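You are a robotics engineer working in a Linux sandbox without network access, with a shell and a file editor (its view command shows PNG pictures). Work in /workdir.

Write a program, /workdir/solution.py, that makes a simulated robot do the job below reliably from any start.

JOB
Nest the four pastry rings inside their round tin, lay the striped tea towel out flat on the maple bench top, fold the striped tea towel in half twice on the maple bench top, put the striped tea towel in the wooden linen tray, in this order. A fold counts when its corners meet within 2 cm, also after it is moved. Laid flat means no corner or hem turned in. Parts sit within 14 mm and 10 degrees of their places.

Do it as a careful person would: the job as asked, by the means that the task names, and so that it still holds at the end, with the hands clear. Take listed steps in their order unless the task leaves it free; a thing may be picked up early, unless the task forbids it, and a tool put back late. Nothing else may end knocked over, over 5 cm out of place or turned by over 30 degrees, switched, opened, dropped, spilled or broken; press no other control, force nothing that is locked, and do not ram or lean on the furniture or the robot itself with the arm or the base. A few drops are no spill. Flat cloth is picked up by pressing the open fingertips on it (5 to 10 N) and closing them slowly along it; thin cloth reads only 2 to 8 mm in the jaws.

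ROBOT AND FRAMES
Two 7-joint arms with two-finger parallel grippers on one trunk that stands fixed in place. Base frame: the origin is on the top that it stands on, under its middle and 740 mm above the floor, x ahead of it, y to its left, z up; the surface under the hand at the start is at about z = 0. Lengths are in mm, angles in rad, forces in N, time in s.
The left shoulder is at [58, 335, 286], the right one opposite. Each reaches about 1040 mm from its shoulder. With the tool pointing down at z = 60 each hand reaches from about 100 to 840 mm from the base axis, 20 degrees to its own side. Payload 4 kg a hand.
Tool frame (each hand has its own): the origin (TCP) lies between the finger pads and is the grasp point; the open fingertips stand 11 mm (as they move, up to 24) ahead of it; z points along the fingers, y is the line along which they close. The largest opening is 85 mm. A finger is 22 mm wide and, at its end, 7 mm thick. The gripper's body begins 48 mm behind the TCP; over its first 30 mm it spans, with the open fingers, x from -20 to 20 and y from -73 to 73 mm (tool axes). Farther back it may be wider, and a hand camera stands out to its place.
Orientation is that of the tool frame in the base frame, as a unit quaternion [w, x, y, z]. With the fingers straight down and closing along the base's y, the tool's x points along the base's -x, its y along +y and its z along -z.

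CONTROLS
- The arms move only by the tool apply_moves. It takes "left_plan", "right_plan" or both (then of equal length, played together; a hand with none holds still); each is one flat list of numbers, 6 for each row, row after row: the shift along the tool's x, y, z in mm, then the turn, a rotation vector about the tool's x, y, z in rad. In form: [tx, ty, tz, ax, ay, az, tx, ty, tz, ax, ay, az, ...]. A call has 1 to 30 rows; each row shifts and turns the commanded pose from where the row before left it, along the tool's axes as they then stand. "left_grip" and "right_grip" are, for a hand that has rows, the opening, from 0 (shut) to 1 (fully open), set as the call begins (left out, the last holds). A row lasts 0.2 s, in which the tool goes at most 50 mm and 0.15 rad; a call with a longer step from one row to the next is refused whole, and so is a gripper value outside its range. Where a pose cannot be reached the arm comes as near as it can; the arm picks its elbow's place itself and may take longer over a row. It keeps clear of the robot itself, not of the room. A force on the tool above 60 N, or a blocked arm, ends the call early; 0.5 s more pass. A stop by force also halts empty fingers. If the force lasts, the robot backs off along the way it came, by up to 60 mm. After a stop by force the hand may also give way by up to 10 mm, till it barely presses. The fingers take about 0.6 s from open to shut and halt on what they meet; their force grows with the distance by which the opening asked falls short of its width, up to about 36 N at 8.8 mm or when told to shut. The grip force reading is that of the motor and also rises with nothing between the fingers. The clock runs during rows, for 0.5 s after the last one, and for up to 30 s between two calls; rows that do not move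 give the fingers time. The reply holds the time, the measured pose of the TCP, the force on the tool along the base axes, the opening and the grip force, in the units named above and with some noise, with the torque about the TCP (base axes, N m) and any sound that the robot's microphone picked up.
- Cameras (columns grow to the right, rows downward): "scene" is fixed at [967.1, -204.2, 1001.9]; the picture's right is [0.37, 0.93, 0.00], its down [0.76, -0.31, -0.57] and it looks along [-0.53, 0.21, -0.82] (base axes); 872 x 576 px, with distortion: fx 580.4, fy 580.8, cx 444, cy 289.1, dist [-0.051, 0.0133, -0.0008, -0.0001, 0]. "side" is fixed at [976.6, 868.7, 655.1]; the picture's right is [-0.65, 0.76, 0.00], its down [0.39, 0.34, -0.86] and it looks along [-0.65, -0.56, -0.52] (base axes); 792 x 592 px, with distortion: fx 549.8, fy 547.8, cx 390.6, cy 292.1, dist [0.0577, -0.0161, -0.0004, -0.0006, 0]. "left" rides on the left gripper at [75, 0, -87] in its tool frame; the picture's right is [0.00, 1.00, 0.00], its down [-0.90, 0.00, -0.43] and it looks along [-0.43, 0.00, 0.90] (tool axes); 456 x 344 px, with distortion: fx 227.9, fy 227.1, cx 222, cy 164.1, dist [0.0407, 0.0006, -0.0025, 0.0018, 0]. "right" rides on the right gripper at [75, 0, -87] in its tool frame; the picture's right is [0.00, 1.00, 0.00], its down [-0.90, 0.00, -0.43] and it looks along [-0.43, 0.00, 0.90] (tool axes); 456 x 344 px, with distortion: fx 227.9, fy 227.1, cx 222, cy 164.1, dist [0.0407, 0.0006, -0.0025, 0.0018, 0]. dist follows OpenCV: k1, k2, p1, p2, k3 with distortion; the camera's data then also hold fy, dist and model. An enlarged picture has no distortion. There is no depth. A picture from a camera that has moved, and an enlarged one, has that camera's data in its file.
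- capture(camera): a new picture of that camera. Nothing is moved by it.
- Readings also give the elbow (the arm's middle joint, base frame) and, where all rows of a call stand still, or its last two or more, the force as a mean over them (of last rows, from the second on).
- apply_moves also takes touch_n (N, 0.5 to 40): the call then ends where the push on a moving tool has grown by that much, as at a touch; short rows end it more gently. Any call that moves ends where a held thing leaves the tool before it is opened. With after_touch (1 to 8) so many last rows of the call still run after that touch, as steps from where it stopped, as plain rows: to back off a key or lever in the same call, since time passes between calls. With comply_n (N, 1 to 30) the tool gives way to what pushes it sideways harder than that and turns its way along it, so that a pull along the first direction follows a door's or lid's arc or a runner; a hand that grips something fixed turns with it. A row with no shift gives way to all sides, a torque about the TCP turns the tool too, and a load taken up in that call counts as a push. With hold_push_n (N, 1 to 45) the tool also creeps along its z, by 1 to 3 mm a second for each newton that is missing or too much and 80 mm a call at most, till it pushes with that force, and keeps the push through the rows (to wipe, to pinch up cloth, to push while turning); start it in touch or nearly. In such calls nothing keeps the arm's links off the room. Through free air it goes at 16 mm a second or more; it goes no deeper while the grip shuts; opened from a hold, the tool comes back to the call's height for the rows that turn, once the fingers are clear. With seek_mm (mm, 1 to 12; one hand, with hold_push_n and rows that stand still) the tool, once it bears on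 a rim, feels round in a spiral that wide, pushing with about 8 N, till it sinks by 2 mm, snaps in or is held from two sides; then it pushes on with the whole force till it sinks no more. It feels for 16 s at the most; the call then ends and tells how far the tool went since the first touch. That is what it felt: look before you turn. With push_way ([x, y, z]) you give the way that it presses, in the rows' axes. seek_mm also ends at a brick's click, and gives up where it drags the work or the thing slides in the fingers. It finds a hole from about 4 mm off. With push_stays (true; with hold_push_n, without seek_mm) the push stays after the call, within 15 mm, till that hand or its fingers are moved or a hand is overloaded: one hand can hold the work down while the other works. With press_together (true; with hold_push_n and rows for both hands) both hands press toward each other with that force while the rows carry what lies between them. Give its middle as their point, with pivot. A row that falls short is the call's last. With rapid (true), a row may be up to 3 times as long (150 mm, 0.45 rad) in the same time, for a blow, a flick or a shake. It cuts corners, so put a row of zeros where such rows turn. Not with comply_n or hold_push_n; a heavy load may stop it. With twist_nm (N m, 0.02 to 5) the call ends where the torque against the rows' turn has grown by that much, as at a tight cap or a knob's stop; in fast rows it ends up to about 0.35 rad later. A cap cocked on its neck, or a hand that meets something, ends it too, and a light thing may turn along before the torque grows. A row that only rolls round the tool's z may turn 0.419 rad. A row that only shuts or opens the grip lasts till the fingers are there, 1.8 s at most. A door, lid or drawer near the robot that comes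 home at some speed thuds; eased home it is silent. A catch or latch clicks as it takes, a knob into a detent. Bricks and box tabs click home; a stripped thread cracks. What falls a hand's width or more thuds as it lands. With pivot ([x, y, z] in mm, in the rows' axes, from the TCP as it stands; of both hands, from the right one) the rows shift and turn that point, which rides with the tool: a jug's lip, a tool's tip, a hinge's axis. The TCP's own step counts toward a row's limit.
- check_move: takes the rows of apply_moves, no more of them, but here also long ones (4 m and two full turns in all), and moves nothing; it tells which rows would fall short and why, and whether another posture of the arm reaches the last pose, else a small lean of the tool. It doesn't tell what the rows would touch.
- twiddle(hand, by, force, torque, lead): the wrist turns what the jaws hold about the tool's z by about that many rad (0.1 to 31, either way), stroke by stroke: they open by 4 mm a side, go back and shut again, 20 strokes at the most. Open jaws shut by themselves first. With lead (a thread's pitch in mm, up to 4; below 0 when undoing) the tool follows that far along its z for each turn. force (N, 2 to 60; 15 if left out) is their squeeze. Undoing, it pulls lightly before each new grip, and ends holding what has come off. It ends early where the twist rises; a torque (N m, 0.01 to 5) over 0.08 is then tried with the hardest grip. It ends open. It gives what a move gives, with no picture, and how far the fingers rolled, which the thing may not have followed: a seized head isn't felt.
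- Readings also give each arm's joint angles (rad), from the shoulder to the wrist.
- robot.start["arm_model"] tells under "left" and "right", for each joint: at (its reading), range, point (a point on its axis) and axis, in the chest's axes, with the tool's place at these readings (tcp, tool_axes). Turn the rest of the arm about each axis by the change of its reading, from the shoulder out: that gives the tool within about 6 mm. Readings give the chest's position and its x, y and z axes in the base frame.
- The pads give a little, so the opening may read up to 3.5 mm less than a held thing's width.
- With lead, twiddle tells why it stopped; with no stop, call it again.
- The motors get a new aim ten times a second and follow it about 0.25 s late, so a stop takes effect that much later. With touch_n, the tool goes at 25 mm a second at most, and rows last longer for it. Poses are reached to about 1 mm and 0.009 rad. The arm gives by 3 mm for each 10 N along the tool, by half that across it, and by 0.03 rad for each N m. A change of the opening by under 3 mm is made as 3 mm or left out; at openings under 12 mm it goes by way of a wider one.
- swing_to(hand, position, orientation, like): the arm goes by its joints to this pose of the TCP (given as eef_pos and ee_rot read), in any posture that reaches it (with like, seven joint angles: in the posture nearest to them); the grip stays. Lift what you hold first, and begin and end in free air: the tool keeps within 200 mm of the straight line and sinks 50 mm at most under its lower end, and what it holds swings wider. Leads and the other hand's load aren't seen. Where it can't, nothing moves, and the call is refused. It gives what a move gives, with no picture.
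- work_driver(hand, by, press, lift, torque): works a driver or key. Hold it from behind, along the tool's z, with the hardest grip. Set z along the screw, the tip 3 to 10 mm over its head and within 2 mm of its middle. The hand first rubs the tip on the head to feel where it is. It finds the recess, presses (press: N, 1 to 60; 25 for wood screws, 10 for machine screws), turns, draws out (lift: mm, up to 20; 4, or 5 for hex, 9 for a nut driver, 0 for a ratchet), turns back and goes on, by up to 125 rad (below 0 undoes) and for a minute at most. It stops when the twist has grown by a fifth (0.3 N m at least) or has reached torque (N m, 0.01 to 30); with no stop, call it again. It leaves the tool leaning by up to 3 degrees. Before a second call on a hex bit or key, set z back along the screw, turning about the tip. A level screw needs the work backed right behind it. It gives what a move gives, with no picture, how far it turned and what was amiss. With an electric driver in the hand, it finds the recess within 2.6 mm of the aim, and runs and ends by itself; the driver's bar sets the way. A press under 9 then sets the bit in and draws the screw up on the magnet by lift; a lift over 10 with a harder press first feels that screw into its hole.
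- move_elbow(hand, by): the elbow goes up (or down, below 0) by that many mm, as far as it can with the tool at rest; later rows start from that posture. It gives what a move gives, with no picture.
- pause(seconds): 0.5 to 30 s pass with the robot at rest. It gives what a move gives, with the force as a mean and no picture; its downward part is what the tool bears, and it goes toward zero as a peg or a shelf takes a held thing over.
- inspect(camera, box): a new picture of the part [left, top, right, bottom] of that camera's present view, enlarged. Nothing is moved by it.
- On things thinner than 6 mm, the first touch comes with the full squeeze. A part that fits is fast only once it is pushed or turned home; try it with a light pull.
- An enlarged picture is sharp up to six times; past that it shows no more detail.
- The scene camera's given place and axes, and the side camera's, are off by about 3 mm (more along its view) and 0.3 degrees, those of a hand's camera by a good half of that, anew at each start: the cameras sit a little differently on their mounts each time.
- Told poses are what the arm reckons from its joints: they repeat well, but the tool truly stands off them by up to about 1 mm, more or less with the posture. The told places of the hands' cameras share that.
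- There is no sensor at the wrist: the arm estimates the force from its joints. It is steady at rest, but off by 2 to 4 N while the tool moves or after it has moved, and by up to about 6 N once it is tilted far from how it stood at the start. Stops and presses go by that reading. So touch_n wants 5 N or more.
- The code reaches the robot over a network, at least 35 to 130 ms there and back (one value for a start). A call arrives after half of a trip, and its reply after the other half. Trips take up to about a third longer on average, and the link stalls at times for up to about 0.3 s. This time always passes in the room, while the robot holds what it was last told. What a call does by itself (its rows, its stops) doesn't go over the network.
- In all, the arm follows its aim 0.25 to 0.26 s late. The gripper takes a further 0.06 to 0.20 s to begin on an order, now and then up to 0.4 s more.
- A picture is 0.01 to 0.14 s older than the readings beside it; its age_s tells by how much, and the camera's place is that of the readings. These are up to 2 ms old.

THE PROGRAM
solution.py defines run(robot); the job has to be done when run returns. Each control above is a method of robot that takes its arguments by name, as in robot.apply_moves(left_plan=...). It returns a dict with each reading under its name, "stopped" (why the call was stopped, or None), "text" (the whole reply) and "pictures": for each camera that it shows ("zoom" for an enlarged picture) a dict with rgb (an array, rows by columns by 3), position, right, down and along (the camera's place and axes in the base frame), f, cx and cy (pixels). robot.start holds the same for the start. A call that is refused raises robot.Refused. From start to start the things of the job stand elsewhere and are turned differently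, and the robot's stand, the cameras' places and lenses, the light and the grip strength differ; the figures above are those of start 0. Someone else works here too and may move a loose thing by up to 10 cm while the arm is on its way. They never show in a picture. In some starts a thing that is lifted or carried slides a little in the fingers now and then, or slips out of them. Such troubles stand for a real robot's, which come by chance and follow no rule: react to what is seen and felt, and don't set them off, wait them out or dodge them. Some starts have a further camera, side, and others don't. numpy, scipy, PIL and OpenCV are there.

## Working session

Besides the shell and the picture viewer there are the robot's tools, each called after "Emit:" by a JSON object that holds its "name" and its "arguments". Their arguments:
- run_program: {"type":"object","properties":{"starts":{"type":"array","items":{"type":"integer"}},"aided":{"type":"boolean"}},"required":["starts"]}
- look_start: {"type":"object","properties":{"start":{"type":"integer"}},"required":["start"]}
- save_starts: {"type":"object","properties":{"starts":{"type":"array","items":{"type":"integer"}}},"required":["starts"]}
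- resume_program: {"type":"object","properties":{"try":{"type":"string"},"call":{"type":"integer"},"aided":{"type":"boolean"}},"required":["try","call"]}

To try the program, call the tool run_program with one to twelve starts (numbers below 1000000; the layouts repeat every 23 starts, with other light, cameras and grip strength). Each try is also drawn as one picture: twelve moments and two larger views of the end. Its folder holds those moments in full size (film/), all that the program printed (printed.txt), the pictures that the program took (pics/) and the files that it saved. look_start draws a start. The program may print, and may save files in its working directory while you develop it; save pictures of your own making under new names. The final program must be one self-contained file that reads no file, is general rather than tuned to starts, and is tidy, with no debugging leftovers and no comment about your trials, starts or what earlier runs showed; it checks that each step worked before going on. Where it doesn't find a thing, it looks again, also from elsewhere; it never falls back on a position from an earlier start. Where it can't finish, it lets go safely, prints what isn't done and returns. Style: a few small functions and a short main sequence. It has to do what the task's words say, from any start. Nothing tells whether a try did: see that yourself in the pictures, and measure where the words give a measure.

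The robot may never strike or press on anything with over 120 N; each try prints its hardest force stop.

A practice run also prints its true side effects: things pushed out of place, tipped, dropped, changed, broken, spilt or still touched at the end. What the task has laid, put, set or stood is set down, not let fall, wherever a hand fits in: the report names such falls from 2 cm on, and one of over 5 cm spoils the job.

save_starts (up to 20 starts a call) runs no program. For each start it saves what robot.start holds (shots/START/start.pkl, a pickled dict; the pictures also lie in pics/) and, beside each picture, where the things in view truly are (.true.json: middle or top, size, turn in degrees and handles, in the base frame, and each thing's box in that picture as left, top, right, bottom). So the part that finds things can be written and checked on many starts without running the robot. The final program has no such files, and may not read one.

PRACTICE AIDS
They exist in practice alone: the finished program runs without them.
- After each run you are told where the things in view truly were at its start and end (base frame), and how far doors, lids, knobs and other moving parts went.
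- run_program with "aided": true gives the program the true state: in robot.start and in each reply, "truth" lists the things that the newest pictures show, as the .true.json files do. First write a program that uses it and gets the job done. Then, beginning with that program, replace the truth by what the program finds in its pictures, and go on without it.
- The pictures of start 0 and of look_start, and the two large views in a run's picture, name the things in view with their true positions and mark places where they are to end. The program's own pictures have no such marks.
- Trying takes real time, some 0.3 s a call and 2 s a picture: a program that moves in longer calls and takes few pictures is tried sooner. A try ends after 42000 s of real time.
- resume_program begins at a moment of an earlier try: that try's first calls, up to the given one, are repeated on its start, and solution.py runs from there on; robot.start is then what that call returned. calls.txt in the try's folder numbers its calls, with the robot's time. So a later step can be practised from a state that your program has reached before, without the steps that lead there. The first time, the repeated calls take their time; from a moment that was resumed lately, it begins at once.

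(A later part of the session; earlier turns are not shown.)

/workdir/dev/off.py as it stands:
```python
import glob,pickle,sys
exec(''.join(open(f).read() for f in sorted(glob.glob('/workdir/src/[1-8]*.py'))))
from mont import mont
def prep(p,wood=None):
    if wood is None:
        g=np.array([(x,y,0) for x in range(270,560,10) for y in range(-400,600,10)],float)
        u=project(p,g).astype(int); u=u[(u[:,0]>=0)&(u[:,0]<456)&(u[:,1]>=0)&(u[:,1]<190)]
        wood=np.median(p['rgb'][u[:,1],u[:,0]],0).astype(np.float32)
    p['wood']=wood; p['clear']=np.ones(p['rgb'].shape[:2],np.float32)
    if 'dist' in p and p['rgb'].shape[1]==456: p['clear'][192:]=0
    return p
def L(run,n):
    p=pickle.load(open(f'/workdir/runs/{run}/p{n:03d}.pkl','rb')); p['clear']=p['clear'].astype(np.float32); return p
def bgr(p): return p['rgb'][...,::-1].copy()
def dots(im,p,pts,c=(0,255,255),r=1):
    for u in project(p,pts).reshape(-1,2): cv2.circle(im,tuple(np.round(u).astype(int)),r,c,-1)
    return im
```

```bash
cd /workdir; cat src/10_head.py src/20_vision.py src/27_cloth.py src/30_robot.py
```

```text
"""Nest four pastry rings in their tin, then spread a tea towel, fold it twice and lay it in the tray.

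Lengths are in mm and angles in rad, in the robot's base frame.
"""
from collections import namedtuple
from contextlib import suppress
from itertools import product, repeat, takewhile

import cv2
import numpy as np
from scipy import ndimage
from scipy.optimize import least_squares, minimize
from scipy.spatial.transform import Rotation

RINGS = {"red": 30, "yellow": 40, "green": 50, "blue": 60}  # diameters, in the order of nesting
RING_HEIGHT = 28
RIM_INSET = 1.6  # from a ring's outside to the middle of its fluted edge
TIN_DIAMETER, TIN_HEIGHT, TIN_FLOOR = 72, 14, 2.5
BOARD_SIZE, BOARD_HEIGHT = (270, 190), 10
TRAY_SIZE, TRAY_HEIGHT, TRAY_FLOOR = (320, 260), 30, 6
TOWEL_LONG, TOWEL_SHORT = 470, 330
BENCH_FRONT = 577
HANDS = ("left", "right")
UP = np.array([0.0, 0.0, 1.0])

Pose = namedtuple("Pose", "at axes")
Round = namedtuple("Round", "at axis")  # a ring's middle, or the middle of the tin's rim
Rect = namedtuple("Rect", "at angle size")  # size[0] lies along the angle


class Trouble(Exception):
    """A step did not go as it should."""


# ---------------------------------------------------------------- geometry

def norm(v):
    return np.linalg.norm(v, axis=-1)


def unit(v):
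    return np.asarray(v, float) / max(norm(v), 1e-9)


def heading(angle):
    return np.array([np.cos(angle), np.sin(angle)])


def bearing(v):
    return np.arctan2(v[1], v[0])


def across(v):
    return np.array([-v[1], v[0]])


def rotated(v, angle):
    return np.cos(angle) * np.asarray(v) + np.sin(angle) * across(v)


def at_height(xy, z):
    xy = np.asarray(xy, float)[..., :2]
    return np.concatenate([xy, np.full(xy.shape[:-1] + (1,), float(z))], -1)


def turned(vector):
    return Rotation.from_rotvec(vector).as_matrix()


def turn_onto(a, b):
    """The smallest rotation that takes direction a to direction b."""
    normal = np.cross(a, b)
    return turned(unit(normal) * np.arctan2(norm(normal), a @ b))


def tilt(axis):
    return np.arccos(min(abs(axis[2]), 1.0))


def downward(yaw=0.0, pitch=0.0):
    """Tool axes with the fingers down; at yaw 0 they close along y, with the camera toward the robot."""
    return turned(UP * yaw) @ np.diag([-1.0, 1.0, -1.0]) @ turned([0, pitch, 0])


def circle(centre, axis, radius, count=60):
    angles = np.arange(count) * 2 * np.pi / count
    return centre + radius * at_height(heading(angles).T, 0) @ turn_onto(UP, axis).T


def ball(centre, radius):
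    return np.concatenate([circle(centre, axis, radius, 16) for axis in np.eye(3)])


def rect_axes(rect):
    return np.array([heading(rect.angle), across(heading(rect.angle))])


def rect_corners(rect):
    signs = np.array([[1, 1], [-1, 1], [-1, -1], [1, -1]])
    return rect.at + (signs * rect.size / 2) @ rect_axes(rect)


def rect_outline(rect, count=30):
    corners = rect_corners(rect)
    return np.linspace(corners, np.roll(corners, -1, 0), count, endpoint=False).reshape(-1, 2)


def outside_by(rect, points):
    """How far points lie outside a rectangle; below 0 inside it."""
    beyond = np.abs((np.asarray(points)[..., :2] - rect.at) @ rect_axes(rect).T) - np.array(rect.size) / 2
    return norm(np.maximum(beyond, 0)) + np.minimum(beyond.max(-1), 0)


# ---------------------------------------------------------------- pictures

def project(picture, points):
    rays = np.asarray(points, float) - picture["position"]
    depth = np.maximum(rays @ picture["along"], 1.0)
    x, y = rays @ picture["right"] / depth, rays @ picture["down"] / depth
    if "dist" in picture:
        k1, k2, p1, p2, k3 = picture["dist"]
        r = np.minimum(x * x + y * y, 2.0)
        gain = 1 + r * (k1 + r * (k2 + r * k3))
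        x, y = x * gain + 2 * p1 * x * y + p2 * (r + 2 * x * x), y * gain + p1 * (r + 2 * y * y) + 2 * p2 * x * y
    return np.stack([picture["cx"] + picture["f"] * x, picture["cy"] + picture.get("fy", picture["f"]) * y], -1)


def sample(image, pixels, beyond=0.0):
    return ndimage.map_coordinates(image.astype(np.float32, copy=False), [pixels[..., 1], pixels[..., 0]],
                                   output=float, order=1, cval=beyond)


def disc(radius):
    size = 2 * int(round(radius)) + 1
    return cv2.getStructuringElement(cv2.MORPH_ELLIPSE, (size, size))


def morph(mask, operation, radius):
    return cv2.morphologyEx(mask.astype(np.uint8), operation, disc(radius)) > 0


def largest(mask):
    labels, count = ndimage.label(mask)
    return labels == 1 + np.argmax(np.bincount(labels.ravel())[1:]) if count else mask


def edge_distance(mask):
    """Signed distance in pixels from a mask's edge; below 0 inside it."""
    out, inside = (cv2.distanceTransform(m.astype(np.uint8), cv2.DIST_L2, 5) for m in (~mask, mask))
    return np.where(mask, 0.5 - inside, out - 0.5).clip(-1e3, 1e3)


def tints(rgb, wood):
    """Brightness, red against green and green against blue, as logarithms relative to the bench's wood."""
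    logs = np.log(cv2.GaussianBlur(rgb.astype(np.float32), (0, 0), 0.8) / wood + 0.04)
    return logs.mean(-1), logs[..., 0] - logs[..., 1], logs[..., 1] - logs[..., 2]


def colours(rgb, wood):
    _, red, yellow = tints(rgb, wood)
    masks = {"red": red > 0.35,
             "yellow": (yellow > 0.45) & (np.abs(red) < 0.25),
             "green": (red < -0.22) & (yellow > -0.06),
             "blue": yellow < -0.5}
    painted = np.any(list(masks.values()), 0)
    masks["grey"] = (red + yellow < -0.28) & ~painted
    masks["thing"] = masks["grey"] | painted
    return masks


class Plan:
    """What pictures show of a level plane, seen from straight above: rows run along x, columns along y."""

    def __init__(self, pictures, low, high, z=0.0, step=2.0):
        self.low, self.step = np.array(low, float), step
        self.points = np.stack(np.meshgrid(*(np.arange(a, b, step) for a, b in zip(low, high)), indexing="ij"), -1)
        self.rgb = np.ones(self.points.shape[:2] + (3,), np.float32)
        self.seen = np.zeros(self.points.shape[:2], bool)
        for picture in pictures:
            pixels = project(picture, at_height(self.points, z)).astype(np.float32)
            fresh = (sample(picture["clear"], pixels) > 0.99) & ~self.seen
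            rgb = cv2.remap(picture["rgb"], pixels, None, cv2.INTER_LINEAR) / picture["wood"]
            self.rgb[fresh] = rgb[fresh]
            self.seen |= fresh
        self.masks = colours(self.rgb, 1.0)

    def read(self, image, points, beyond=0.0):
        return sample(image, (np.asarray(points)[..., :2] - self.low)[..., ::-1] / self.step, beyond)

    def peak(self, score):
        return self.points[np.unravel_index(np.argmax(score), score.shape)]

    def morph(self, mask, operation, radius):
        return morph(mask, operation, radius / self.step)


def fit_rect(plan, feature, size, near, far):
    """The rectangle along whose outline the feature falls most from `near` inside to `far` outside."""
    def bands(at, angle):
        return [rect_outline(Rect(at, angle, np.add(size, 2 * grow)), 80) for grow in (-near, far)]

    reach = int(norm(size) / 2 / plan.step) + 10
    found = []
    for angle in np.radians(np.arange(-90, 90, 2)):
        kernel = np.zeros((2 * reach + 1,) * 2, np.float32)
        for band, sign in zip(bands(np.zeros(2), angle), (1, -1)):
            np.add.at(kernel, tuple(np.round(band / plan.step + reach).astype(int).T), sign / len(band))
        score = cv2.filter2D(feature, -1, kernel, borderType=cv2.BORDER_CONSTANT)
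        found.append((score.max(), angle, plan.peak(score)))
    score, angle, at = max(found, key=lambda f: f[0])
    return Rect(at, angle, size), score




Cloth = namedtuple("Cloth", "plan mask outline")
Sheet = namedtuple("Sheet", "corners hems missing")  # from the far left corner and the left hem on, anticlockwise


def find_cloth(picture, z):
    plan = Plan([picture], (110, -620), (BENCH_FRONT, 560), z, 1.5)
    mask = towel_mask(plan)
    if mask.sum() * plan.step ** 2 < 4000:
        return None
    contour = max(cv2.findContours(mask.astype(np.uint8), cv2.RETR_EXTERNAL, cv2.CHAIN_APPROX_NONE)[0], key=len)[:, 0]
    return Cloth(plan, mask, plan.points[contour[:, 1], contour[:, 0]])


def cloth_area(cloth):
    return cloth.mask.sum() * cloth.plan.step ** 2


def cloth_near(cloth, at, radius):
    points = cloth.plan.points[cloth.mask]
    return points[norm(points - at) < radius]


def cloth_tip(cloth, score):
    """The outline's point with the highest score, and the direction from it into the cloth."""
    tip = cloth.outline[np.argmax(score)]
    return tip, unit(cloth_near(cloth, tip, 60).mean(0) - tip)


def free_corner(cloth, y):
    """The point of a heap, in easy reach of the left hand, that sticks out farthest and is most like a square corner."""
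    filled = cv2.filter2D(cloth.mask.astype(np.float32), -1, disc(30 / cloth.plan.step).astype(np.float32))
    share = cloth.plan.read(filled, cloth.outline) / disc(30 / cloth.plan.step).sum()
    awkward = (np.abs(norm(cloth.outline - SHOULDERS["left"][:2]) - 480) > 240) | (cloth.outline[:, 0] > BENCH_FRONT - 4)
    awkward |= np.abs(cloth.outline[:, 1] - y) > TOWEL_LONG / 2 + 40
    out = norm(cloth.outline - cloth.plan.points[cloth.mask].mean(0))
    return cloth_tip(cloth, out - 300 * np.abs(share - 0.25) - 200 * awkward)


def hem_line(outline, a, b, first, last):
    """A point on, and the direction of, the outline along the given stretch of the way from a to b."""
    along, aside = ((outline - a) @ np.array([unit(b - a), across(unit(b - a))]).T).T
    points = outline[(along > first) & (along < last) & (np.abs(aside) < 50)]
    if len(points) < 8:
        return a, unit(b - a)
    line = cv2.fitLine(points.astype(np.float32), cv2.DIST_L1, 0, 0.01, 0.01).ravel().astype(float)
    return line[2:], line[:2]


def crossing(one, other):
    return one[0] + one[1] * ((other[0] - one[0]) @ across(other[1])) / (one[1] @ across(other[1]) + 1e-9)


def fit_sheet(cloth):
    """Cloth as a four-sided sheet: where its hems would meet, their middles, and how much of each corner is missing."""
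    outline = cloth.outline
    angle = (np.radians(cv2.minAreaRect(outline.astype(np.float32))[2]) + np.pi / 4) % (np.pi / 2) - np.pi / 4
    corners = [outline[np.argmax(outline @ heading(angle + np.pi / 4 + k * np.pi / 2))] for k in range(4)]
    for _ in range(2):
        corners = [crossing(*(hem_line(outline, a, b, 25, 0.45 * norm(b - a)) for b in (corners[k - 1], corners[k - 3])))
                   for k, a in enumerate(corners)]
    hems = [crossing(hem_line(outline, a, b, 0.35 * norm(b - a), 0.65 * norm(b - a)), ((a + b) / 2, across(unit(b - a))))
            for a, b in zip(corners, corners[1:] + corners)]
    return Sheet(np.array(corners), np.array(hems), np.array([norm(outline - corner).min() for corner in corners]))


def side_lengths(sheet):
    return norm(sheet.corners - sheet.hems) + norm(np.roll(sheet.corners, -1, 0) - sheet.hems)


def stripe_direction(cloth, at, radius):
    """The way the stripes run around a place."""
    blue = cv2.GaussianBlur(cloth.plan.masks["blue"].astype(np.float32), (0, 0), 2)
    slopes = np.stack(np.gradient(blue), -1)[norm(cloth.plan.points - at) < radius]
    return np.linalg.eigh(slopes.T @ slopes)[1][:, 0]


# ---------------------------------------------------------------- the robot

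SHOULDERS = {"left": np.array([60.0, 330.0, 286.0]), "right": np.array([60.0, -330.0, 286.0])}
CAMERA_IN_TOOL = np.array([75.0, 0.0, -87.0])
SIDE = {"left": 1, "right": -1}
OTHER = {"left": "right", "right": "left"}
PARKED = {"left": np.array([300.0, 640.0, 330.0]), "right": np.array([400.0, -440.0, 330.0])}
MAX_OPENING = 85
TRAVEL_HEIGHT = 120
PATIENCE = 1800  # seconds after which a step that went wrong is not begun again


def tip_length(opening):
    """How far the fingertips stand ahead of the TCP."""
    return np.sqrt(57 ** 2 - (opening / 2 - 5.5) ** 2) - 32.7


def hand_boxes(opening):
    """The hand as boxes in the tool frame, each with its low and high corner: four of the fingers, body, camera."""
    tip, gap = tip_length(opening), opening / 2
    finger = [([-11, gap, tip - 20], [11, gap + 9, tip]), ([-19, 0.6 * gap, -50], [19, gap + 31, tip - 27])]
    mirrored = [([a[0], -b[1], a[2]], [b[0], -a[1], b[2]]) for a, b in finger]
    return np.array(finger + mirrored + [([-38, -45, -220], [38, 45, -65]), (CAMERA_IN_TOOL - 20, CAMERA_IN_TOOL + 20)])


def clearance(pose, opening, obstacles):
    """The least distance from the hand at this pose to any of these points."""
    local = ((obstacles - pose.at) @ pose.axes)[:, None]
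    low, high = hand_boxes(opening).transpose(1, 0, 2)
    beyond = np.maximum(low - local, local - high)
    return (norm(np.maximum(beyond, 0)) + np.minimum(beyond.max(-1), 0)).min(initial=1e3)


def easy_yaw(hand, at, yaw=None, period=np.pi):
    """The yaw in the middle of the wrist's range at a place, or the equivalent of a yaw that is nearest to it."""
    middle = bearing(at[:2] - SHOULDERS[hand][:2]) - np.pi
    return middle if yaw is None else middle + (yaw - middle + period / 2) % period - period / 2


def leaning(lean, yaw):
    """Tool axes at a yaw, leant over by a level rotation vector."""
    return turned(lean) @ downward(yaw)


def least_lean(radius, z):
    """How far the fingers should point away from the shoulder here, so that the elbow stays ahead of it if it can."""
    upper, fore, hand = 421, 314, 336
    costs = {}
    for lean in np.arange(-40, 60) / 50:
        wrist = np.array([radius - hand * np.sin(lean), z + hand * np.cos(lean) - SHOULDERS["left"][2]])
        span = norm(wrist)
        if 262 < span < 712:
            upper_rise = bearing(wrist) + np.arccos((span ** 2 + upper ** 2 - fore ** 2) / (2 * span * upper))
            fore_rise = bearing(wrist) - np.arccos((span ** 2 + fore ** 2 - upper ** 2) / (2 * span * fore))
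            if fore_rise + np.pi / 2 - lean < 1.98:
                costs[lean] = abs(lean) + 5 * max(upper_rise - 1.48, 0)
    if not costs:
        raise Trouble("a place is out of reach")
    return min(costs, key=costs.get)


def fingertips(hand, at, z, yaw, opening=0, lean=None):
    """The pose that has the fingertips at this place; with no lean given, as upright as the arm allows."""
    out = np.asarray(at, float)[:2] - SHOULDERS[hand][:2]
    middle = easy_yaw(hand, np.asarray(at, float))
    yaw = middle + np.clip((yaw - middle + np.pi) % (2 * np.pi) - np.pi, -2.9, 2.9)
    lean = least_lean(norm(out), z) * unit(out) if lean is None else lean
    axes = leaning(-at_height(across(lean), 0), yaw)
    return Pose(at_height(at, z) - tip_length(opening) * axes[:, 2], axes)


def parked(hand):
    return Pose(PARKED[hand], downward(easy_yaw(hand, PARKED[hand])))


def tips_of(pose, opening=0):
    return pose.at + tip_length(opening) * pose.axes[:, 2]


def lean_and_yaw(hand, pose):
    lean = turn_onto(-UP, pose.axes[:, 2])
    yaw = bearing(-(lean.T @ pose.axes)[:, 0])
    return Rotation.from_matrix(lean).as_rotvec(), easy_yaw(hand, pose.at, yaw, 2 * np.pi)


def between(hand, a, b, count):
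    """Poses along the straight way from a to b, with the wrist turning the way that its range allows."""
    (lean_a, yaw_a), (lean_b, yaw_b) = lean_and_yaw(hand, a), lean_and_yaw(hand, b)
    return [Pose(a.at + (b.at - a.at) * t, leaning(lean_a + (lean_b - lean_a) * t, yaw_a + (yaw_b - yaw_a) * t))
            for t in np.arange(1, count + 1) / count]


def row_count(hand, a, b, step):
    (lean_a, yaw_a), (lean_b, yaw_b) = lean_and_yaw(hand, a), lean_and_yaw(hand, b)
    turn = norm(lean_b - lean_a) + abs(yaw_b - yaw_a)
    return int(np.ceil(max(norm(b.at - a.at) / step, turn / 0.145, 1e-3)))


def hands_apart(a, b):
    """The least distance between the two hands' axes, from the grippers' bodies up to the wrists."""
    one, other = (pose.at - np.linspace(50, 312, 10)[:, None] * pose.axes[:, 2] for pose in (a, b))
    return norm(one[:, None] - other).min()


def as_rows(poses):
    return [float(value) for a, b in zip(poses, poses[1:])
            for value in (*a.axes.T @ (b.at - a.at), *Rotation.from_matrix(a.axes.T @ b.axes).as_rotvec())]


def shifted(pose, shift):
    return Pose(pose.at + shift, pose.axes)


def view_pose(target, distance, yaw):
    """The upright hand pose whose camera has the target in the middle of the view that the fingers leave free."""
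    axes = downward(yaw)
    return Pose(target - axes @ (distance * unit([-0.19, 0, 1]) + CAMERA_IN_TOOL), axes)


def mount_error(picture, pose):
    """How far a hand camera sits from its told place, in the tool frame, by where it sees the open fingers' edges."""
    field = edge_distance(morph(tints(picture["rgb"], picture["wood"])[0] < -0.85, cv2.MORPH_OPEN, 2))
    edges = np.concatenate([np.linspace([7.5, 42.6, 11], [-4.5, 42.6, 11], 8),
                            np.linspace([-10.5, 42.6, 5], [-10.5, 42.6, -13], 8)])
    edges, error = np.concatenate([edges, edges * [1, -1, 1]]), np.zeros(3)
    for softness in (7, 1):
        fit = least_squares(lambda e: sample(field, project(picture, pose.at + (edges - e) @ pose.axes.T), 30),
                            error, loss="cauchy", f_scale=softness)
        error = fit.x
    return error if np.mean(np.abs(fit.fun) < 1.5) > 0.8 else np.zeros(3)


class Bot:
    """The robot's controls in terms of poses in the base frame."""

    def __init__(self, robot):
        self.robot, self.readings, self.wood, self.mounts = robot, robot.start, {}, {}

    def pose(self, hand):
        w, x, y, z = self.readings[hand + "_ee_rot"]
        return Pose(np.array(self.readings[hand + "_eef_pos"], float), Rotation.from_quat([x, y, z, w]).as_matrix())

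    def opening(self, hand):
        return self.readings[hand + "_grip_width"]

    def has_time(self):
        return self.readings["t"] < PATIENCE

    def holds(self, hand):
        return self.readings[hand + "_grasp_force"] > 5 and self.opening(hand) > 0.8

    def send(self, paths, grips=None, **options):
        """Play lists of poses, one row from each to the next; gives the reason if that was stopped."""
        options.update({hand + "_grip": min(opening / MAX_OPENING, 1.0) for hand, opening in (grips or {}).items()})
        for first in range(0, len(next(iter(paths.values()))) - 1, 30):
            plans = {hand + "_plan": as_rows(path[first:first + 31]) for hand, path in paths.items()}
            try:
                self.readings = self.robot.apply_moves(**plans, **options)
            except self.robot.Refused as refusal:
                raise Trouble(f"a move was refused: {refusal}") from refusal
            if self.readings["stopped"]:
                return self.readings["stopped"]
        return None

    def route(self, ways, step, rest=0):
        """Rows through lists of waypoints, which the hands pass at the same moments."""
        paths = {hand: [self.pose(hand)] for hand in ways}
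        for goals in zip(*ways.values()):
            count = max(row_count(hand, paths[hand][-1], goal, step) for hand, goal in zip(ways, goals))
            for hand, goal in zip(ways, goals):
                paths[hand] += between(hand, paths[hand][-1], goal, count)
        return {hand: path + path[-1:] * rest for hand, path in paths.items()}

    def follow(self, ways, step=48, grips=None, rest=0):
        paths = self.route(ways, step, rest)
        gaps = [hands_apart(*poses) for poses in zip(*(paths.get(hand, repeat(self.pose(hand))) for hand in HANDS))]
        if min(gaps) < min(125, gaps[0] - 5):
            raise Trouble("the hands would come too near each other")
        stopped = self.send(paths, grips)
        if stopped:
            raise Trouble(stopped)
        for hand, way in ways.items():
            if norm(self.pose(hand).at - way[-1].at) > 15:
                raise Trouble(f"the {hand} hand did not get to its goal")

    def move(self, hand, *way, step=48, grip=None, rest=0):
        self.follow({hand: way}, step, None if grip is None else {hand: grip}, rest)

    def feel(self, hand, shift, step):
        """Move slowly until the tool meets something; tells whether it did."""
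        stopped = self.shift({hand: shift}, step, touch_n=6)
        if stopped and "as much as was asked" not in stopped:
            raise Trouble(stopped)
        return bool(stopped)

    def grip(self, grips, rows=1, **options):
        self.send({hand: [self.pose(hand)] * (rows + 1) for hand in grips}, grips, **options)

    def shift(self, shifts, step=48, **options):
        return self.send(self.route({hand: [shifted(self.pose(hand), shift)] for hand, shift in shifts.items()}, step),
                         **options)

    def rise(self, hands, z):
        low = [hand for hand in hands if self.pose(hand).at[2] < z]
        if low:
            self.follow({hand: [Pose(at_height(self.pose(hand).at, z), self.pose(hand).axes)] for hand in low})

    def park(self, hands):
        """Raise the hands and take them to their own sides, out of the fixed camera's view of the work."""
        if hands:
            self.rise(hands, TRAVEL_HEIGHT)
            self.unwind(hands)
            self.follow({hand: [parked(hand)] for hand in hands}, grips=dict.fromkeys(hands, MAX_OPENING))

    def unwind(self, hands):
        """Swing arms whose upper joints have wound round against each other back into their usual posture."""
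        for hand in hands:
            if abs(self.readings[hand + "_joint angles"][2]) > 1.3:
                self.rise([hand], 250)
                at, axes = parked(hand)
                x, y, z, w = Rotation.from_matrix(axes).as_quat().tolist()
                usual = [-SIDE[hand] * float(bearing(at - SHOULDERS[hand])), 0.2, 0, 1.5, 0, 1.4, 0]
                with suppress(self.robot.Refused):
                    self.readings = self.robot.swing_to(hand=hand, position=at.tolist(), orientation=[w, x, y, z],
                                                        like=usual)

    def calibrate(self):
        """Have each hand's camera look at its own fingertips against the bare back of the bench."""
        places = {"left": np.array([280.0, 330.0, 220.0]), "right": np.array([240.0, -140.0, 200.0])}
        self.follow({hand: [Pose(at, downward(-np.pi))] for hand, at in places.items()},
                    grips={hand: MAX_OPENING for hand in HANDS}, rest=2)
        for hand in HANDS:
            pose = self.pose(hand)
            tips = pose.at + np.array(list(product((-25, 25), (-55, 55), [11]))) @ pose.axes.T
            self.mounts[hand] = mount_error(self.look(hand, tips), pose)
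        self.park(HANDS)

    def look(self, camera, around=None):
        """A picture, enlarged to what holds these points, with the wood's colour and where no robot is in the way."""
        if around is None or camera not in self.wood:
            picture = self.annotate(self.robot.capture(camera=camera)["pictures"][camera], camera)
            if around is None:
                return picture
        pixels = project(self.camera_now(camera), around)
        size = self.robot.start["pictures"][camera]["rgb"].shape[1::-1]
        low, high = np.clip(pixels.min(0), 0, np.subtract(size, 30)), np.clip(pixels.max(0), 30, size)
        box = [int(v) for v in (*low, *np.maximum(high, low + 30))]
        return self.annotate(self.robot.inspect(camera=camera, box=box)["pictures"]["zoom"], camera)

    def camera_now(self, camera):
        picture = dict(self.robot.start["pictures"][camera])
        if camera in HANDS:
            then, now = Bot(self.robot).pose(camera), self.pose(camera)
            turn = now.axes @ then.axes.T
            picture.update({axis: turn @ picture[axis] for axis in ("right", "down", "along")},
                           position=now.at + turn @ (picture["position"] - then.at))
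        return picture

    def annotate(self, picture, camera):
        if camera in self.mounts:
            picture = dict(picture, position=picture["position"] + self.pose(camera).axes @ self.mounts[camera])
        picture = dict(picture, clear=(~self.own_body(picture, camera)).astype(np.float32))
        if camera not in self.wood:
            pixels = project(picture, np.array(list(product(range(120, 560, 6), range(-120, 400, 6), [0]))))
            columns, rows = pixels[sample(picture["clear"], pixels) > 0.99].astype(int).T
            rgb = picture["rgb"][rows, columns].astype(np.float32)
            warmth = rgb[:, 0] / (rgb[:, 2] + 1)
            self.wood[camera] = np.median(rgb[warmth > 0.85 * np.percentile(warmth, 70)], 0)
        return dict(picture, wood=self.wood[camera])

    def own_body(self, picture, camera):
        """The pixels that the robot's hands and arms cover."""
        parts = []
        for hand in HANDS:
            pose, shoulder = self.pose(hand), SHOULDERS[hand]
            boxes = hand_boxes(self.opening(hand)) + np.array([[-1.5], [1.5]])
            parts += [pose.at + np.array(list(product(*box.T))) @ pose.axes.T
                      for box in (boxes[:4] if hand == camera else boxes)]
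            joints = [at_height(shoulder, 0), shoulder, np.array(self.readings[hand + "_elbow"], float),
                      pose.at - 310 * pose.axes[:, 2], pose.at - 190 * pose.axes[:, 2]]
            for a, b in list(zip(joints, joints[1:]))[:1 if hand == camera else None]:
                parts.append(np.concatenate([circle(end, unit(b - a), 58, 12) for end in np.linspace(a, b, 8)]))
        parts.append(np.concatenate([circle(z * UP, UP, 60, 12) for z in (0, 120)]))
        covered = np.zeros(picture["rgb"].shape[:2], bool)
        for points in parts:
            ahead = (points - picture["position"]) @ picture["along"] > 0.55 * norm(points - picture["position"])
            covered |= hull_mask(covered.shape, project(picture, points[ahead]))
        return covered
```

```bash
cd /workdir; cat src/45_tray.py src/80_main.py src/90_debug.py dev/xlib.py dev/hooks.py dev/q5.py dev/r3.py; cat dev/tm.py dev/cz.py
```

```text
# ---------------------------------------------------------------- the tray

TRAY_WALL = 8
EASY_Y = 105  # where across the bench both hands work best together
ROOM = (TOWEL_LONG / 2 + 38, TOWEL_LONG / 2 + 22)  # wanted from the flat towel's middle to the tray and to the board


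def look_down(bot, hand, at, distance, size, others=()):
    """A picture of a stretch of the bench from above, with the other hands named taken out of the way."""
    tips = tips_of(view_pose(at_height(at, 0), distance, -np.pi))
    bot.rise([hand, *others], TRAVEL_HEIGHT)
    bot.unwind([hand, *others])
    ways = {other: [parked(other)] for other in others}
    bot.follow({**ways, hand: [fingertips(hand, tips, tips[2], -np.pi)]}, grips={hand: MAX_OPENING}, rest=1)
    return bot.look(hand, at_height(rect_outline(Rect(np.asarray(at, float)[:2], 0, size)), 10))


def measure_wooden(bot, hand, finder, places):
    """The tray or the board, by a hand's camera."""
    for place in places:
        found = finder([look_down(bot, hand, place, 520, (460, 560))])
        if found:
            return found
    raise Trouble("the tray or the board is nowhere to be seen")


def measure_tray(bot):
    tray = measure_wooden(bot, "right", find_tray, [(380, -290), (380, -150), (420, -420)])
    return tray._replace(angle=(tray.angle + np.pi / 2) % np.pi - np.pi / 2)


def slide_tray(bot, tray, shift):
    """Take the tray by the middle of its left wall and slide it over the bench."""
    wall = tray.at + rect_axes(tray)[1] * (TRAY_SIZE[1] - TRAY_WALL) / 2
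    nearest = norm(np.linspace(wall, wall + shift, 8) - SHOULDERS["right"][:2]).min()
    lean = 1.1 * least_lean(nearest, TRAY_HEIGHT) * rect_axes(tray)[0]
    bot.move("right", fingertips("right", wall, 90, tray.angle - np.pi, 30),
             fingertips("right", wall, TRAY_HEIGHT + 8, tray.angle - np.pi, 30, lean), grip=30)
    if bot.feel("right", -22 * UP, 5):
        raise Trouble("the fingers met the tray's rim")
    bot.grip({"right": 0})
    held = TRAY_WALL - 4 < bot.opening("right") < TRAY_WALL + 3
    if held:
        bot.shift({"right": at_height(shift, 0)}, 15)
    bot.grip({"right": 24})
    bot.rise(["right"], TRAVEL_HEIGHT)
    if not held:
        raise Trouble("the fingers did not get hold of the tray")


def side_toward_towel(rect, sign):
    outline = rect_outline(rect)
    return sign * np.max(sign * outline[outline[:, 0] > BENCH_FRONT - TOWEL_SHORT - 30, 1])


class Bench:
    """The free stretch of the bench between the tray and the board, and how far the tray was slid to widen it."""

    def __init__(self, bot):
        self.bot, self.slid, self.middle, self.has_room = bot, np.zeros(2), EASY_Y, False

    @property
    def folding_y(self):
        return np.clip(EASY_Y, self.middle - 95, self.middle + 95)

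    def move_tray(self, tray, shift):
        slide_tray(self.bot, tray, shift)
        moved = measure_tray(self.bot)
        self.slid = self.slid + (shift if norm(moved.at - tray.at - shift) > 25 else moved.at - tray.at)
        return moved

    def make_room(self):
        board = measure_wooden(self.bot, "left", find_board, [(420, 440), (420, 300), (420, 560)])
        tray, high = measure_tray(self.bot), side_toward_towel(board, -1) - ROOM[1]
        lack = side_toward_towel(tray, 1) + ROOM[0] - high
        if lack > 8:
            tray = self.move_tray(tray, np.array([max(135 - rect_corners(tray)[:, 0].min(), 0), -lack]))
        self.middle, self.has_room = (side_toward_towel(tray, 1) + ROOM[0] + high) / 2, True

    def bring_tray(self):
        """Slide the tray beside the folded towel, where both hands can work in it."""
        tray, place, self.has_room = measure_tray(self.bot), np.array([395, self.folding_y - 310]), False
        for _ in range(3):
            if norm(place - tray.at) < 25:
                return tray
            try:
                tray = self.move_tray(tray, place - tray.at)
            except Trouble:
                tray = measure_tray(self.bot)
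        raise Trouble("the tray would not come within reach of both hands")

    def restore(self):
        for _ in range(3):
            if norm(self.slid) < 10:
                return
            with suppress(Trouble):
                self.move_tray(measure_tray(self.bot), -self.slid)
        raise Trouble("the tray is not back in its place")


# ---------------------------------------------------------------- the job

def attempt(steps):
    """Take named steps in order; at the first that fails, print it and those after it as not done."""
    for number, step in enumerate(steps.values()):
        try:
            step()
        except Trouble as trouble:
            print(f"Not done, because {trouble}:", "; ".join(list(steps)[number:]))
            return


def run(robot):
    bot = Bot(robot)
    bench = Bench(bot)
    attempt({"get ready": bot.calibrate,
             "nest the rings in their tin": lambda: nest_rings(bot),
             "lay the towel flat, fold it twice and put it in the tray": lambda: put_towel_away(bot, bench)})
    attempt({"slide the tray back to its place": bench.restore})
    attempt({"take the hands clear": lambda: bot.park(HANDS)})


# ================= development only
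import builtins, functools, pickle, time, traceback
_log = open('log.txt', 'w'); _S = {'n': 0, 'pics': []}
def _fmt(v):
    if isinstance(v, Round): return f"R({np.round(v.at,1).tolist()} t{np.degrees(tilt(v.axis)):.0f})"
    if isinstance(v, Pose): return f"P({np.round(v.at).tolist()})"
    if isinstance(v, Rect): return f"Rect({np.round(v.at).tolist()} {np.degrees(v.angle):.1f} {np.round(v.size).tolist()})"
    if isinstance(v, np.ndarray): return str(np.round(v, 1).tolist()) if v.size < 17 else f'arr{v.shape}'
    if isinstance(v, dict): return 'pic' if 'rgb' in v else '{' + ','.join(f'{k}:{_fmt(x)}' for k, x in v.items()) + '}'
    if isinstance(v, (list, tuple)): return '[' + ','.join(map(_fmt, v[:8])) + ']'
    if isinstance(v, (float, np.floating)): return f'{v:.2f}'
    if isinstance(v, (Bot, Plan)): return ''
    return str(v)
def log(*a): builtins.print(f"[{_S['n']}|{_S.get('t',0):.0f}]", *map(_fmt, a), file=_log, flush=True)
def print(*a): log("PRINT", *a)
def _truth(name):
    for o in _S.get('truth', []):
        if name in o['name'] and 'centre' in o:
            if 'own_corners' in o: return {k: v for k, v in o.items() if k not in ('box', 'name', 'corners', 'centre')}
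            return o['centre'], o['tilt']
class _Spy:
    def __init__(s, r):
        s.r = r; s.start = r.start; s.Refused = r.Refused
        if len(s.start.get('pictures') or {}) < 3:
            reps = {c: r.capture(camera=c) for c in ('left', 'right', 'scene')}
            s.start = dict(r.start if 'left_eef_pos' in r.start else r.pause(seconds=0.5), pictures={c: p['pictures'][c] for c, p in reps.items()}, truth=reps['scene'].get('truth'))
    def __getattr__(s, name):
        def call(**kw):
            rep = getattr(s.r, name)(**kw); _S['n'] += 1
            if 't' in rep: _S['t'] = rep['t']
            if rep.get('truth'): _S['truth'] = rep['truth']
            extra = [l for l in rep['text'].split('\n') if not l.startswith(('left_', 'right_', 'chest', 't:', 'stops so far', 'left joints', 'right joints'))]
            if name == 'apply_moves':
                log('   mv', *[f"{h[0]}{np.round(rep[h+'_eef_pos']).astype(int).tolist()} F{np.round(rep[h+'_ft_force']).astype(int).tolist()} w{rep[h+'_grip_width']}/{rep[h+'_grasp_force']} j{np.round(rep[h+'_joint angles'][:3],1).tolist()}".replace(', ', ',') for h in HANDS if h + '_plan' in kw], len(kw.get('left_plan', kw.get('right_plan'))) // 6, *extra)
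            elif name not in ('capture', 'inspect'): log('   ', name, *extra)
            return rep
        return call
def _trace(name, truth=None):
    f = globals().get(name)
    if f is None: return
    @functools.wraps(f)
    def g(*a, **k):
        if truth is None: log('>', name, *a)
        try: r = f(*a, **k)
        except Trouble as e: log('! ', name, str(e)); raise
        if truth is not None or r is not None: log('<', name, r, *([] if not truth else ['TRUE', _truth(truth(a))]))
        return r
    globals()[name] = g
_look = Bot.look
def _look2(s, camera, around=None):
    p = _look(s, camera, around)
    pickle.dump(dict(p, clear=p['clear'].astype(np.uint8), camera=camera, truth=_S.get('truth')), open(f"p{_S['n']:03d}.pkl", 'wb')); return p
Bot.look = _look2
for _n in ('survey_rings', 'level_tin', 'stand_up', 'nest_ring', 'let_go_of_ring', 'set_down'): _trace(_n)
_trace('fit_tin', lambda a: 'round tin'); _trace('fit_ring', lambda a: a[1] + ' pastry'); _trace('ring_in_tin', lambda a: a[2] + ' pastry'); _trace('mount_error', 0); _trace('slid_down', 0); _trace('fit_level_tin', lambda a: 'round tin'); _trace('lower_into_tin')
_run = run
def run(robot):
    t0 = time.time()
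    try: _run(_Spy(robot))
    except Exception: log(traceback.format_exc()); builtins.print(traceback.format_exc().strip().split('\n')[-1][:120])
    log('real', time.time() - t0)

# ---- experiment helpers
_T = []
def tt():
    t = _truth('tea towel') or {'own_corners': np.zeros((4, 3)), 'lies_open': 0, 'top_z': 0}; return np.array(t['own_corners']), t
def _c(a): return str(np.round(a).astype(int).tolist()).replace(' ', '')
def state(bot, tag=''):
    bot.robot.capture(camera='scene'); c, t = tt()
    log('STATE', tag, f"open {t['lies_open']} top {t['top_z']:.0f} pairs {norm(c[0] - c[1]):.0f},{norm(c[2] - c[3]):.0f} all {max(norm(a - b) for a in c for b in c):.0f}", _c(c)); return c
def snap(bot, cam, centre, w, h, label='', px=300):
    now = bot.camera_now(cam); d = (np.array(centre) - now['position']) @ now['along']
    p = project(now, np.array([centre], float))[0]; size = np.array(bot.robot.start['pictures'][cam]['rgb'].shape[1::-1]); half = np.array([w, h]) / 2 * now['f'] / d
    p = np.clip(p, half, size - half); box = [int(v) for v in (*np.maximum(p - half, 0), *np.minimum(p + half, size))]
    pic = bot.robot.inspect(camera=cam, box=box)['pictures']['zoom']; im = np.ascontiguousarray(pic['rgb'][..., ::-1])
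    if pic['down'][2] > 0.3: im = np.ascontiguousarray(im[::-1, ::-1])
    im = cv2.resize(im, (px, int(px * h / w)), interpolation=cv2.INTER_AREA)
    cv2.putText(im, label, (3, 14), 0, 0.45, (0, 0, 255), 1); _T.append(im)
def sheet_out(name, cols):
    if not _T: return
    H = max(i.shape[0] for i in _T); W = max(i.shape[1] for i in _T); rows = -(-len(_T) // cols); out = np.zeros((rows * H, cols * W, 3), np.uint8)
    for k, i in enumerate(_T): out[k // cols * H:k // cols * H + i.shape[0], k % cols * W:k % cols * W + i.shape[1]] = i
    cv2.imwrite(name + '.png', out); _T.clear()
def swing(bot, hand, pose):
    x, y, z, w = Rotation.from_matrix(pose.axes).as_quat().tolist()
    bot.readings = bot.robot.swing_to(hand=hand, position=pose.at.tolist(), orientation=[w, x, y, z])
def side_view(bot, x, y, z=75):
    s = 0.7071
    for ax in (np.array([[0, -s, -s], [-1, 0, 0], [0, s, -s]]).T, np.array([[0, -s, -s], [1, 0, 0], [0, s, -s]]).T):
        if np.linalg.det(ax) > 0: break
    bot.grip({'right': 85})
    swing(bot, 'right', Pose(np.array([x, y, 220.]), ax))
    p = bot.pose('right'); bot.send({'right': [Pose(p.at + (np.array([x, y, z]) - p.at) * t, p.axes) for t in np.linspace(0, 1, 6)]})

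V = {}
_find_cloth = find_cloth
def find_cloth(picture, z):
    cl = _find_cloth(picture, z)
    try:
        c, t = tt(); s = fit_sheet(cl)
        gap = max(norm(a - b) for a in c for b in c)
        log('SEEN', f"open {t['lies_open']} top {t['top_z']:.0f} area {cloth_area(cl) / TOWEL_LONG / TOWEL_SHORT:.2f} miss {_c(s.missing)} len {_c(side_lengths(s))} pairs {norm(c[0] - c[1]):.0f},{norm(c[2] - c[3]):.0f} all {gap:.0f}", 'T', _c(c), 'S', _c(s.corners))
    except Exception as e: log('SEEN ?', repr(e))
    return cl
_pinch = pinch
def pinch(bot, spots, kind, still=(0, 0)):
    n = _S['n']; r = _pinch(bot, spots, kind, still)
    steps = max(5, int(np.ceil((kind.opening - max(kind.thickest, 9)) / 9.5)))
    log('PINCH', *[f"{h[0]}{bot.opening(h)}/{bot.readings[h + '_grasp_force']:.0f}" for h in spots], 'jam' * ((_S['n'] - n - 5 - steps) // 2))
    if V.get('snap') and kind.force > 10:
        for h in spots: snap(bot, h, tips_of(bot.pose(h)), 110, 90, f'{h[0]} w{bot.opening(h)}', 250)
    return r
_carry = carry
def carry(bot, hold, way, step=48, rest=0, lean=None):
    _carry(bot, hold, way, step, rest, lean)
    if V.get('lay') and V.get('aided'): state(bot, 'hang' if rest else 'laid')
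_lay_doubled = lay_doubled
def lay_doubled(*a, **k):
    V['lay'] = 1
    try: _lay_doubled(*a, **k)
    finally: V['lay'] = 0
def _step(name):
    f = globals()[name]
    def g(*a, **k):
        log('STEP', name + (str(a[2]) if name == 'smooth_corner' else a[1][0].upper() if name == 'trail' else '')); r = f(*a, **k)
        if name == 'stretch': log('span', r)
        if name == 'spread_towel': log('STAGE flat')
        if name == 'nest_rings': log('STAGE room')
        if name == 'lay_in_tray': log('STAGE tray', [o['centre'] for o in _S.get('truth', []) if 'centre' in o and ('towel' in o['name'] or 'tray' in o['name'])])
        return r
    globals()[name] = g
for _n in ('nest_rings', 'spread_towel', 'trail', 'take_long_hem', 'lay_inward', 'lay_outward', 'draw_into_place', 'smooth_corner', 'fold_across', 'fold_along', 'move_folded', 'slide_tray', 'slide_cloth', 'stretch', 'set_cloth_down', 'lay_in_tray'): _step(_n)
_trace('measure_wooden', lambda a: 'linen tray' if a[1] == 'right' else 'drying')
PATIENCE = 800
_move_folded = move_folded
def move_folded(bot, sheet, middle, *a): return _move_folded(bot, sheet, middle + V['off'], *a)
_carry2 = carry
def carry(bot, hold, way, step=48, rest=0, lean=None):
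    if V.get('slip') and rest and len(hold) == 2:
        V['slip'][0] -= 1
        if V['slip'][0] < 0:
            hand = V.pop('slip')[1]; log('PRINT slip', hand); bot.grip({hand: 20}, 3); bot.grip({hand: 0})
    _carry2(bot, hold, way, step, rest, lean)
_run0 = _run
def _run(robot):
    global DOUBLED_PINCH, PATIENCE
    bot = Bot(robot); bench = Bench(bot)
    k = KEYS.get(int(abs(sum(robot.start['pictures']['scene']['position'])) * 10), 0)
    DOUBLED_PINCH = DOUBLED_PINCH._replace(opening=(70, 82, 62)[k % 3])
    V.update(aided=1, off=np.array([(0, 0), (10, -9), (0, 0), (-10, 9)][k % 4])); log('gap', DOUBLED_PINCH.opening, V['off'])
    attempt({"ready": bot.calibrate, "rings": lambda: nest_rings(bot), "towel": lambda: put_towel_away(bot, bench)})
    if _S['t'] < 700:
        log('STAGE again'); tray = measure_tray(bot); PATIENCE = _S['t'] + 560; V['off'] = np.zeros(2)
        V['slip'] = [k % 3, HANDS[k // 3 % 2]] if k >= 6 else None
        pinch(bot, {"right": (tray.at, tray.angle - np.pi)}, SHEET_PINCH)
        attempt({"towel": lambda: put_towel_away(bot, bench)})
    attempt({"restore": bench.restore}); attempt({"park": lambda: bot.park(HANDS)})
def corners_now(bot):
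    bot.robot.capture(camera='scene'); return tt()[0]
def trial(bot, sheet, dx, opening, force, step=9.5, last=9, lift=5, hands=HANDS, inset=26):
    ends = sheet.hems[[0, 2]] + [dx, 0]; at, hold = hold_along(*ends, (24, inset)); spots = {h: s for h, s in spots_of(hold, at).items() if h in hands}
    c0 = corners_now(bot); out = []
    def note(tag):
        d = corners_now(bot) - c0; out.append(f"{tag}:" + ','.join(f'{v:.0f}' for v in d[:, 0]))
    press(bot, spots, opening, force); note('press')
    ops = np.linspace(opening, last, 1 + max(5, int(np.ceil((opening - last) / step))))
    for i, w in enumerate(ops[1:]):
        bot.grip(dict.fromkeys(hands, w), 1, hold_push_n=force)
        if i % max(1, len(ops) // 4) == 0 or w == last: note(f'{bot.opening("right"):.0f}')
        if i == len(ops) // 2 - 1: snap(bot, 'right', tips_of(bot.pose('right')), 100, 70, f'{opening},{force} w{w:.0f}', 240)
    snap(bot, 'right', tips_of(bot.pose('right')), 100, 70, 'last', 240)
    if lift: bot.shift(dict.fromkeys(hands, lift * UP)); note('up')
    bot.grip(dict.fromkeys(hands, 0)); note('shut')
    bot.shift(dict.fromkeys(hands, 20 * UP)); note('20')
    snap(bot, 'right', tips_of(bot.pose('right')), 100, 70, f'w{bot.opening("right")}', 240)
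    log('TRIAL', opening, force, step, lift, *[bot.opening(h) for h in hands], ' '.join(out))
    bot.shift(dict.fromkeys(hands, -19 * UP)); bot.grip(dict.fromkeys(hands, 0), 4, hold_push_n=10)
    work_fingers(bot, dict.fromkeys(hands, (0, 0)), 6, min(opening + 25, 84), 12); bot.shift(dict.fromkeys(hands, 60 * UP))
    log('TRIAL back', _c(corners_now(bot) - c0))
def _run(robot):
    bot = resumed(robot)
    try:
        for a in ((0, 44, 18), (45, 70, 14), (-45, 44, 30), (0, 56, 25, 4)):
            sheet = fit_sheet(see_towel(bot, "left", (FLAT_X, 105), 480, (400, 340), 5)); trial(bot, sheet, *a)
    finally: sheet_out('exp', 6)
"""montage of logged pictures: tm.py out cols width run:n,n,n run:n ..."""
import sys,os; sys.path.insert(0,'/workdir/dev')
from off import *
def towel_truth(p):
    for o in p.get('truth') or []:
        if 'own_corners' in o: return np.array(o['own_corners'])
def show(run,n,w,mark=True):
    p=L(run,n); im=bgr(p); s=w/im.shape[1]
    im=cv2.resize(im,None,fx=s,fy=s,interpolation=cv2.INTER_AREA)
    c=towel_truth(p)
    if c is not None and mark:
        for i,u in enumerate(project(p,c)*s):
            u=tuple(np.clip(u,-999,2999).astype(int).tolist()); cv2.circle(im,u,2,(0,0,255),-1); cv2.putText(im,str(i),(u[0]+4,u[1]-4),0,0.45,(0,0,255),1)
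    cv2.putText(im,f"{run.split('start')[1]}:{n}",(3,14),0,0.5,(0,255,255),1)
    return im
if __name__=='__main__':
    out,cols,w=sys.argv[1],int(sys.argv[2]),int(sys.argv[3]); ims=[]
    for a in sys.argv[4:]:
        run,ns=a.split(':')
        if ns in('scene','left','right','all'):
            ns=[int(f[1:-4]) for f in sorted(os.listdir('/workdir/runs/'+run)) if f.endswith('.pkl') and int(f[1:-4])>5 and ns in('all',L(run,int(f[1:-4]))['camera'])]
        else: ns=[int(n) for n in ns.split(',')]
        ims+=[show(run,n,w) for n in ns]
    mont(ims,cols,'/workdir/v/'+out+'.png')
"""corner zooms: cz.py out cols run:n:k ..."""
import sys; sys.path.insert(0,'/workdir/dev')
from tm import *
ims=[]
for a in sys.argv[3:]:
    run,n,k=a.split(':'); p=L(run,int(n)); c=towel_truth(p); u=project(p,c[[int(k)]])[0]
    d=(c[int(k)]-p['position'])@p['along']; r=int(70*p['f']/d); im=cv2.copyMakeBorder(bgr(p),400,400,400,400,0)
    x,y=(u+400).astype(int); im=cv2.resize(im[y-r:y+r,x-r:x+r],(240,240),interpolation=cv2.INTER_CUBIC); cv2.circle(im,(120,120),2,(0,0,255),-1)
    cv2.putText(im,f"{run.split('start')[1]}:{n} z{c[int(k)][2]:.0f}",(3,14),0,0.5,(0,255,255),1); ims.append(im)
mont(ims,int(sys.argv[2]),'/workdir/v/'+sys.argv[1]+'.png')
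```

```bash
cd /workdir; python3 dev/tm.py a 4 400 029_start0:164,181,187 029_start1:148,163,169 029_start3:149 029_start4:149,164,170; diff /tmp/src_025/50_towel.py src/50_towel.py | head -120
```

```text
5,6c5,6
< CORNER_PINCHES = (Pinch(56, 8, 1.4, 7), Pinch(62, 10, 1.4, 7))
< SHEET_PINCH, DOUBLED_PINCH, CREASE_PINCH = Pinch(42, 8, 1.4, 7), Pinch(44, 18, 2.65, 7), Pinch(80, 14, 4, 14)
---
> CORNER_PINCHES = (Pinch(56, 8, 1.75, 7), Pinch(62, 10, 1.4, 7))
> SHEET_PINCH, DOUBLED_PINCH, CREASE_PINCH = Pinch(42, 8, 1.4, 7), Pinch(70, 14, 2.2, 10), Pinch(80, 14, 4, 14)
25,26c25,26
< def work_fingers(bot, hands, first, last, force, still=(0, 0)):
<     """Close or open the fingers slowly along the cloth; the finger on the side that `still` points to stays put."""
---
> def work_fingers(bot, stills, first, last, force):
>     """Close or open the fingers slowly along the cloth; each hand's `still` points to a finger that stays put."""
29,30c29,30
<         bot.shift(dict.fromkeys(hands, at_height(still, 0) * (before - after) / 2),
<                   grips=dict.fromkeys(hands, after), hold_push_n=force)
---
>         bot.shift({hand: at_height(still, 0) * (before - after) / 2 for hand, still in stills.items()},
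>                   grips=dict.fromkeys(stills, after), hold_push_n=force)
37c37
<     work_fingers(bot, hands, kind.opening, max(kind.thickest, 9), kind.force, still)
---
>     work_fingers(bot, dict.fromkeys(hands, still), kind.opening, max(kind.thickest, 9), kind.force)
139,149c139,173
< def take_diagonal(bot, cloth, y):
<     """Let the towel hang from a corner, trail it over the bench and take its tail, which is the opposite corner."""
<     pinch_corners(bot, {"left": free_corner(cloth, y)})
<     hold, end = {"left": (np.zeros(2), -np.pi)}, np.array([400, y + 215])
<     carry(bot, hold, [((430, y + 30), 330, 0), ((420, y - 185), 555, 0)], rest=3)
<     carry(bot, hold, [((410, y - 30), 420, 0), ((400, y + 120), 310, 0), (end, 290, 0)], rest=1)
<     cloth = find_cloth(look_down(bot, "right", (410, y - 110), 300, (260, 300)), 2)
<     if not cloth:
<         raise Trouble("the towel hangs doubled")
<     tip, inward = cloth_tip(cloth, norm(cloth.outline - end))
<     pinch_corners(bot, {"right": (tip, unit(inward + unit(end - tip)))}, CORNER_INSET - 4)
---
> def trail(bot, holder, y):
>     """Let the towel hang from one hand and draw it across the bench; gives its tail, which is always a corner."""
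>     hold, side, tips = {holder: (np.zeros(2), -np.pi)}, SIDE[holder], tips_of(bot.pose(holder))
>     end = np.array([400, y + 215 * side])
>     carry(bot, hold, [(tips[:2], max(tips[2], 120), 0), ((430, y + 30 * side), 330, 0)])
>     for lower in (0, 130, 230):
>         way = [((x, y + aside * side), z - lower, 0)
>                for x, aside, z in ((420, -185, 555), (410, -30, 420), (400, 120, 310), (400, 215, 290))]
>         carry(bot, hold, way[:1], rest=3)
>         carry(bot, hold, way[1:], rest=1)
>         cloth = find_cloth(look_down(bot, OTHER[holder], (410, y - 110 * side), 300, (260, 300)), 2)
>         if cloth and norm(cloth.outline - end).max() > 200:
>             tip, inward = cloth_tip(cloth, norm(cloth.outline - end))
>             return tip, unit(inward + unit(end - tip))
>         bot.park([OTHER[holder]])
>     raise Trouble("the towel hangs in a bundle")
> 
> 
> def take_diagonal(bot, y):
>     """Pass the towel from hand to hand by its tail until the hands hold opposite corners; gives their span."""
>     holder = next(filter(bot.holds, HANDS))
>     try:
>         for _ in range(4):
>             if bot.holds(OTHER[holder]):
>                 release(bot, [OTHER[holder]])
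>             bot.park([OTHER[holder]])
>             pinch_corners(bot, {OTHER[holder]: trail(bot, holder, y)}, CORNER_INSET - 4)
>             span = stretch(bot, (360, y - 10), 320, 0, 380, 490)
>             if span > 395:
>                 return span
>             holder = OTHER[holder]
>         raise Trouble("the towel stays tangled")
>     except Trouble:
>         set_cloth_down(bot, y)
>         raise
152c176
< def take_long_hem(bot, y):
---
> def take_long_hem(bot, span, y):
154c178
<     hold = abreast(stretch(bot, (360, y - 10), 320, 0, 380, 490) - 14)
---
>     hold = abreast(span - 14)
170,171c194,197
<     carry(bot, hold, [((x, y), z, 0) for x, z in ((610, 180), (450, 60), (290, 40), (275, 12))], 35)
<     release(bot, HANDS, 30)
---
>     carry(bot, hold, [((x, y), z, 0) for x, z in ((610, 180), (450, 60), (315, 40), (325, 9))], 35)
>     bot.grip(dict.fromkeys(HANDS, 0), 4, hold_push_n=8)
>     work_fingers(bot, {hand: heading(-SIDE[hand] * np.pi / 4) for hand in HANDS}, 4, 62, 8)
>     bot.shift(dict.fromkeys(HANDS, 70 * UP))
197c223
<     work_fingers(bot, [hand], 36, 52 + missing, 7, inward)
---
>     work_fingers(bot, {hand: inward}, 36, 52 + missing, 7)
213c239
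<     strokes = 0
---
>     draws, relays, strokes = 2, 1, 1
214a241,244
>         if any(map(bot.holds, HANDS)):
>             take_long_hem(bot, take_diagonal(bot, y), y)
>             lay_inward(bot, y)
>             draws, relays, strokes = 2, 2, 0
218,219c248,249
<         overhangs, astray = sheet.corners[:, 0].max() > BENCH_FRONT - 3, norm(sheet.hems.mean(0) - (FLAT_X, y)) > 20
<         if is_open and (overhangs or is_flat and astray):
---
>         overhangs = np.any((sheet.corners[[0, 3], 0] > BENCH_FRONT - 3) & (side_lengths(sheet)[::2] < TOWEL_SHORT - 6))
>         if is_open and draws and (overhangs or is_flat and norm(sheet.hems.mean(0) - (FLAT_X, y)) > 30):
220a251
>             draws -= 1
226c257
<         elif is_open and sheet.missing[[0, 3]].max() < 18:
---
>         elif is_open and relays and sheet.missing[[0, 3]].max() < 18:
228c259
<             strokes = 2
---
>             draws, relays, strokes = 2, relays - 1, 1
230,233c261
<             take_diagonal(bot, cloth, y)
<             take_long_hem(bot, y)
<             lay_inward(bot, y)
<             strokes = 0
```

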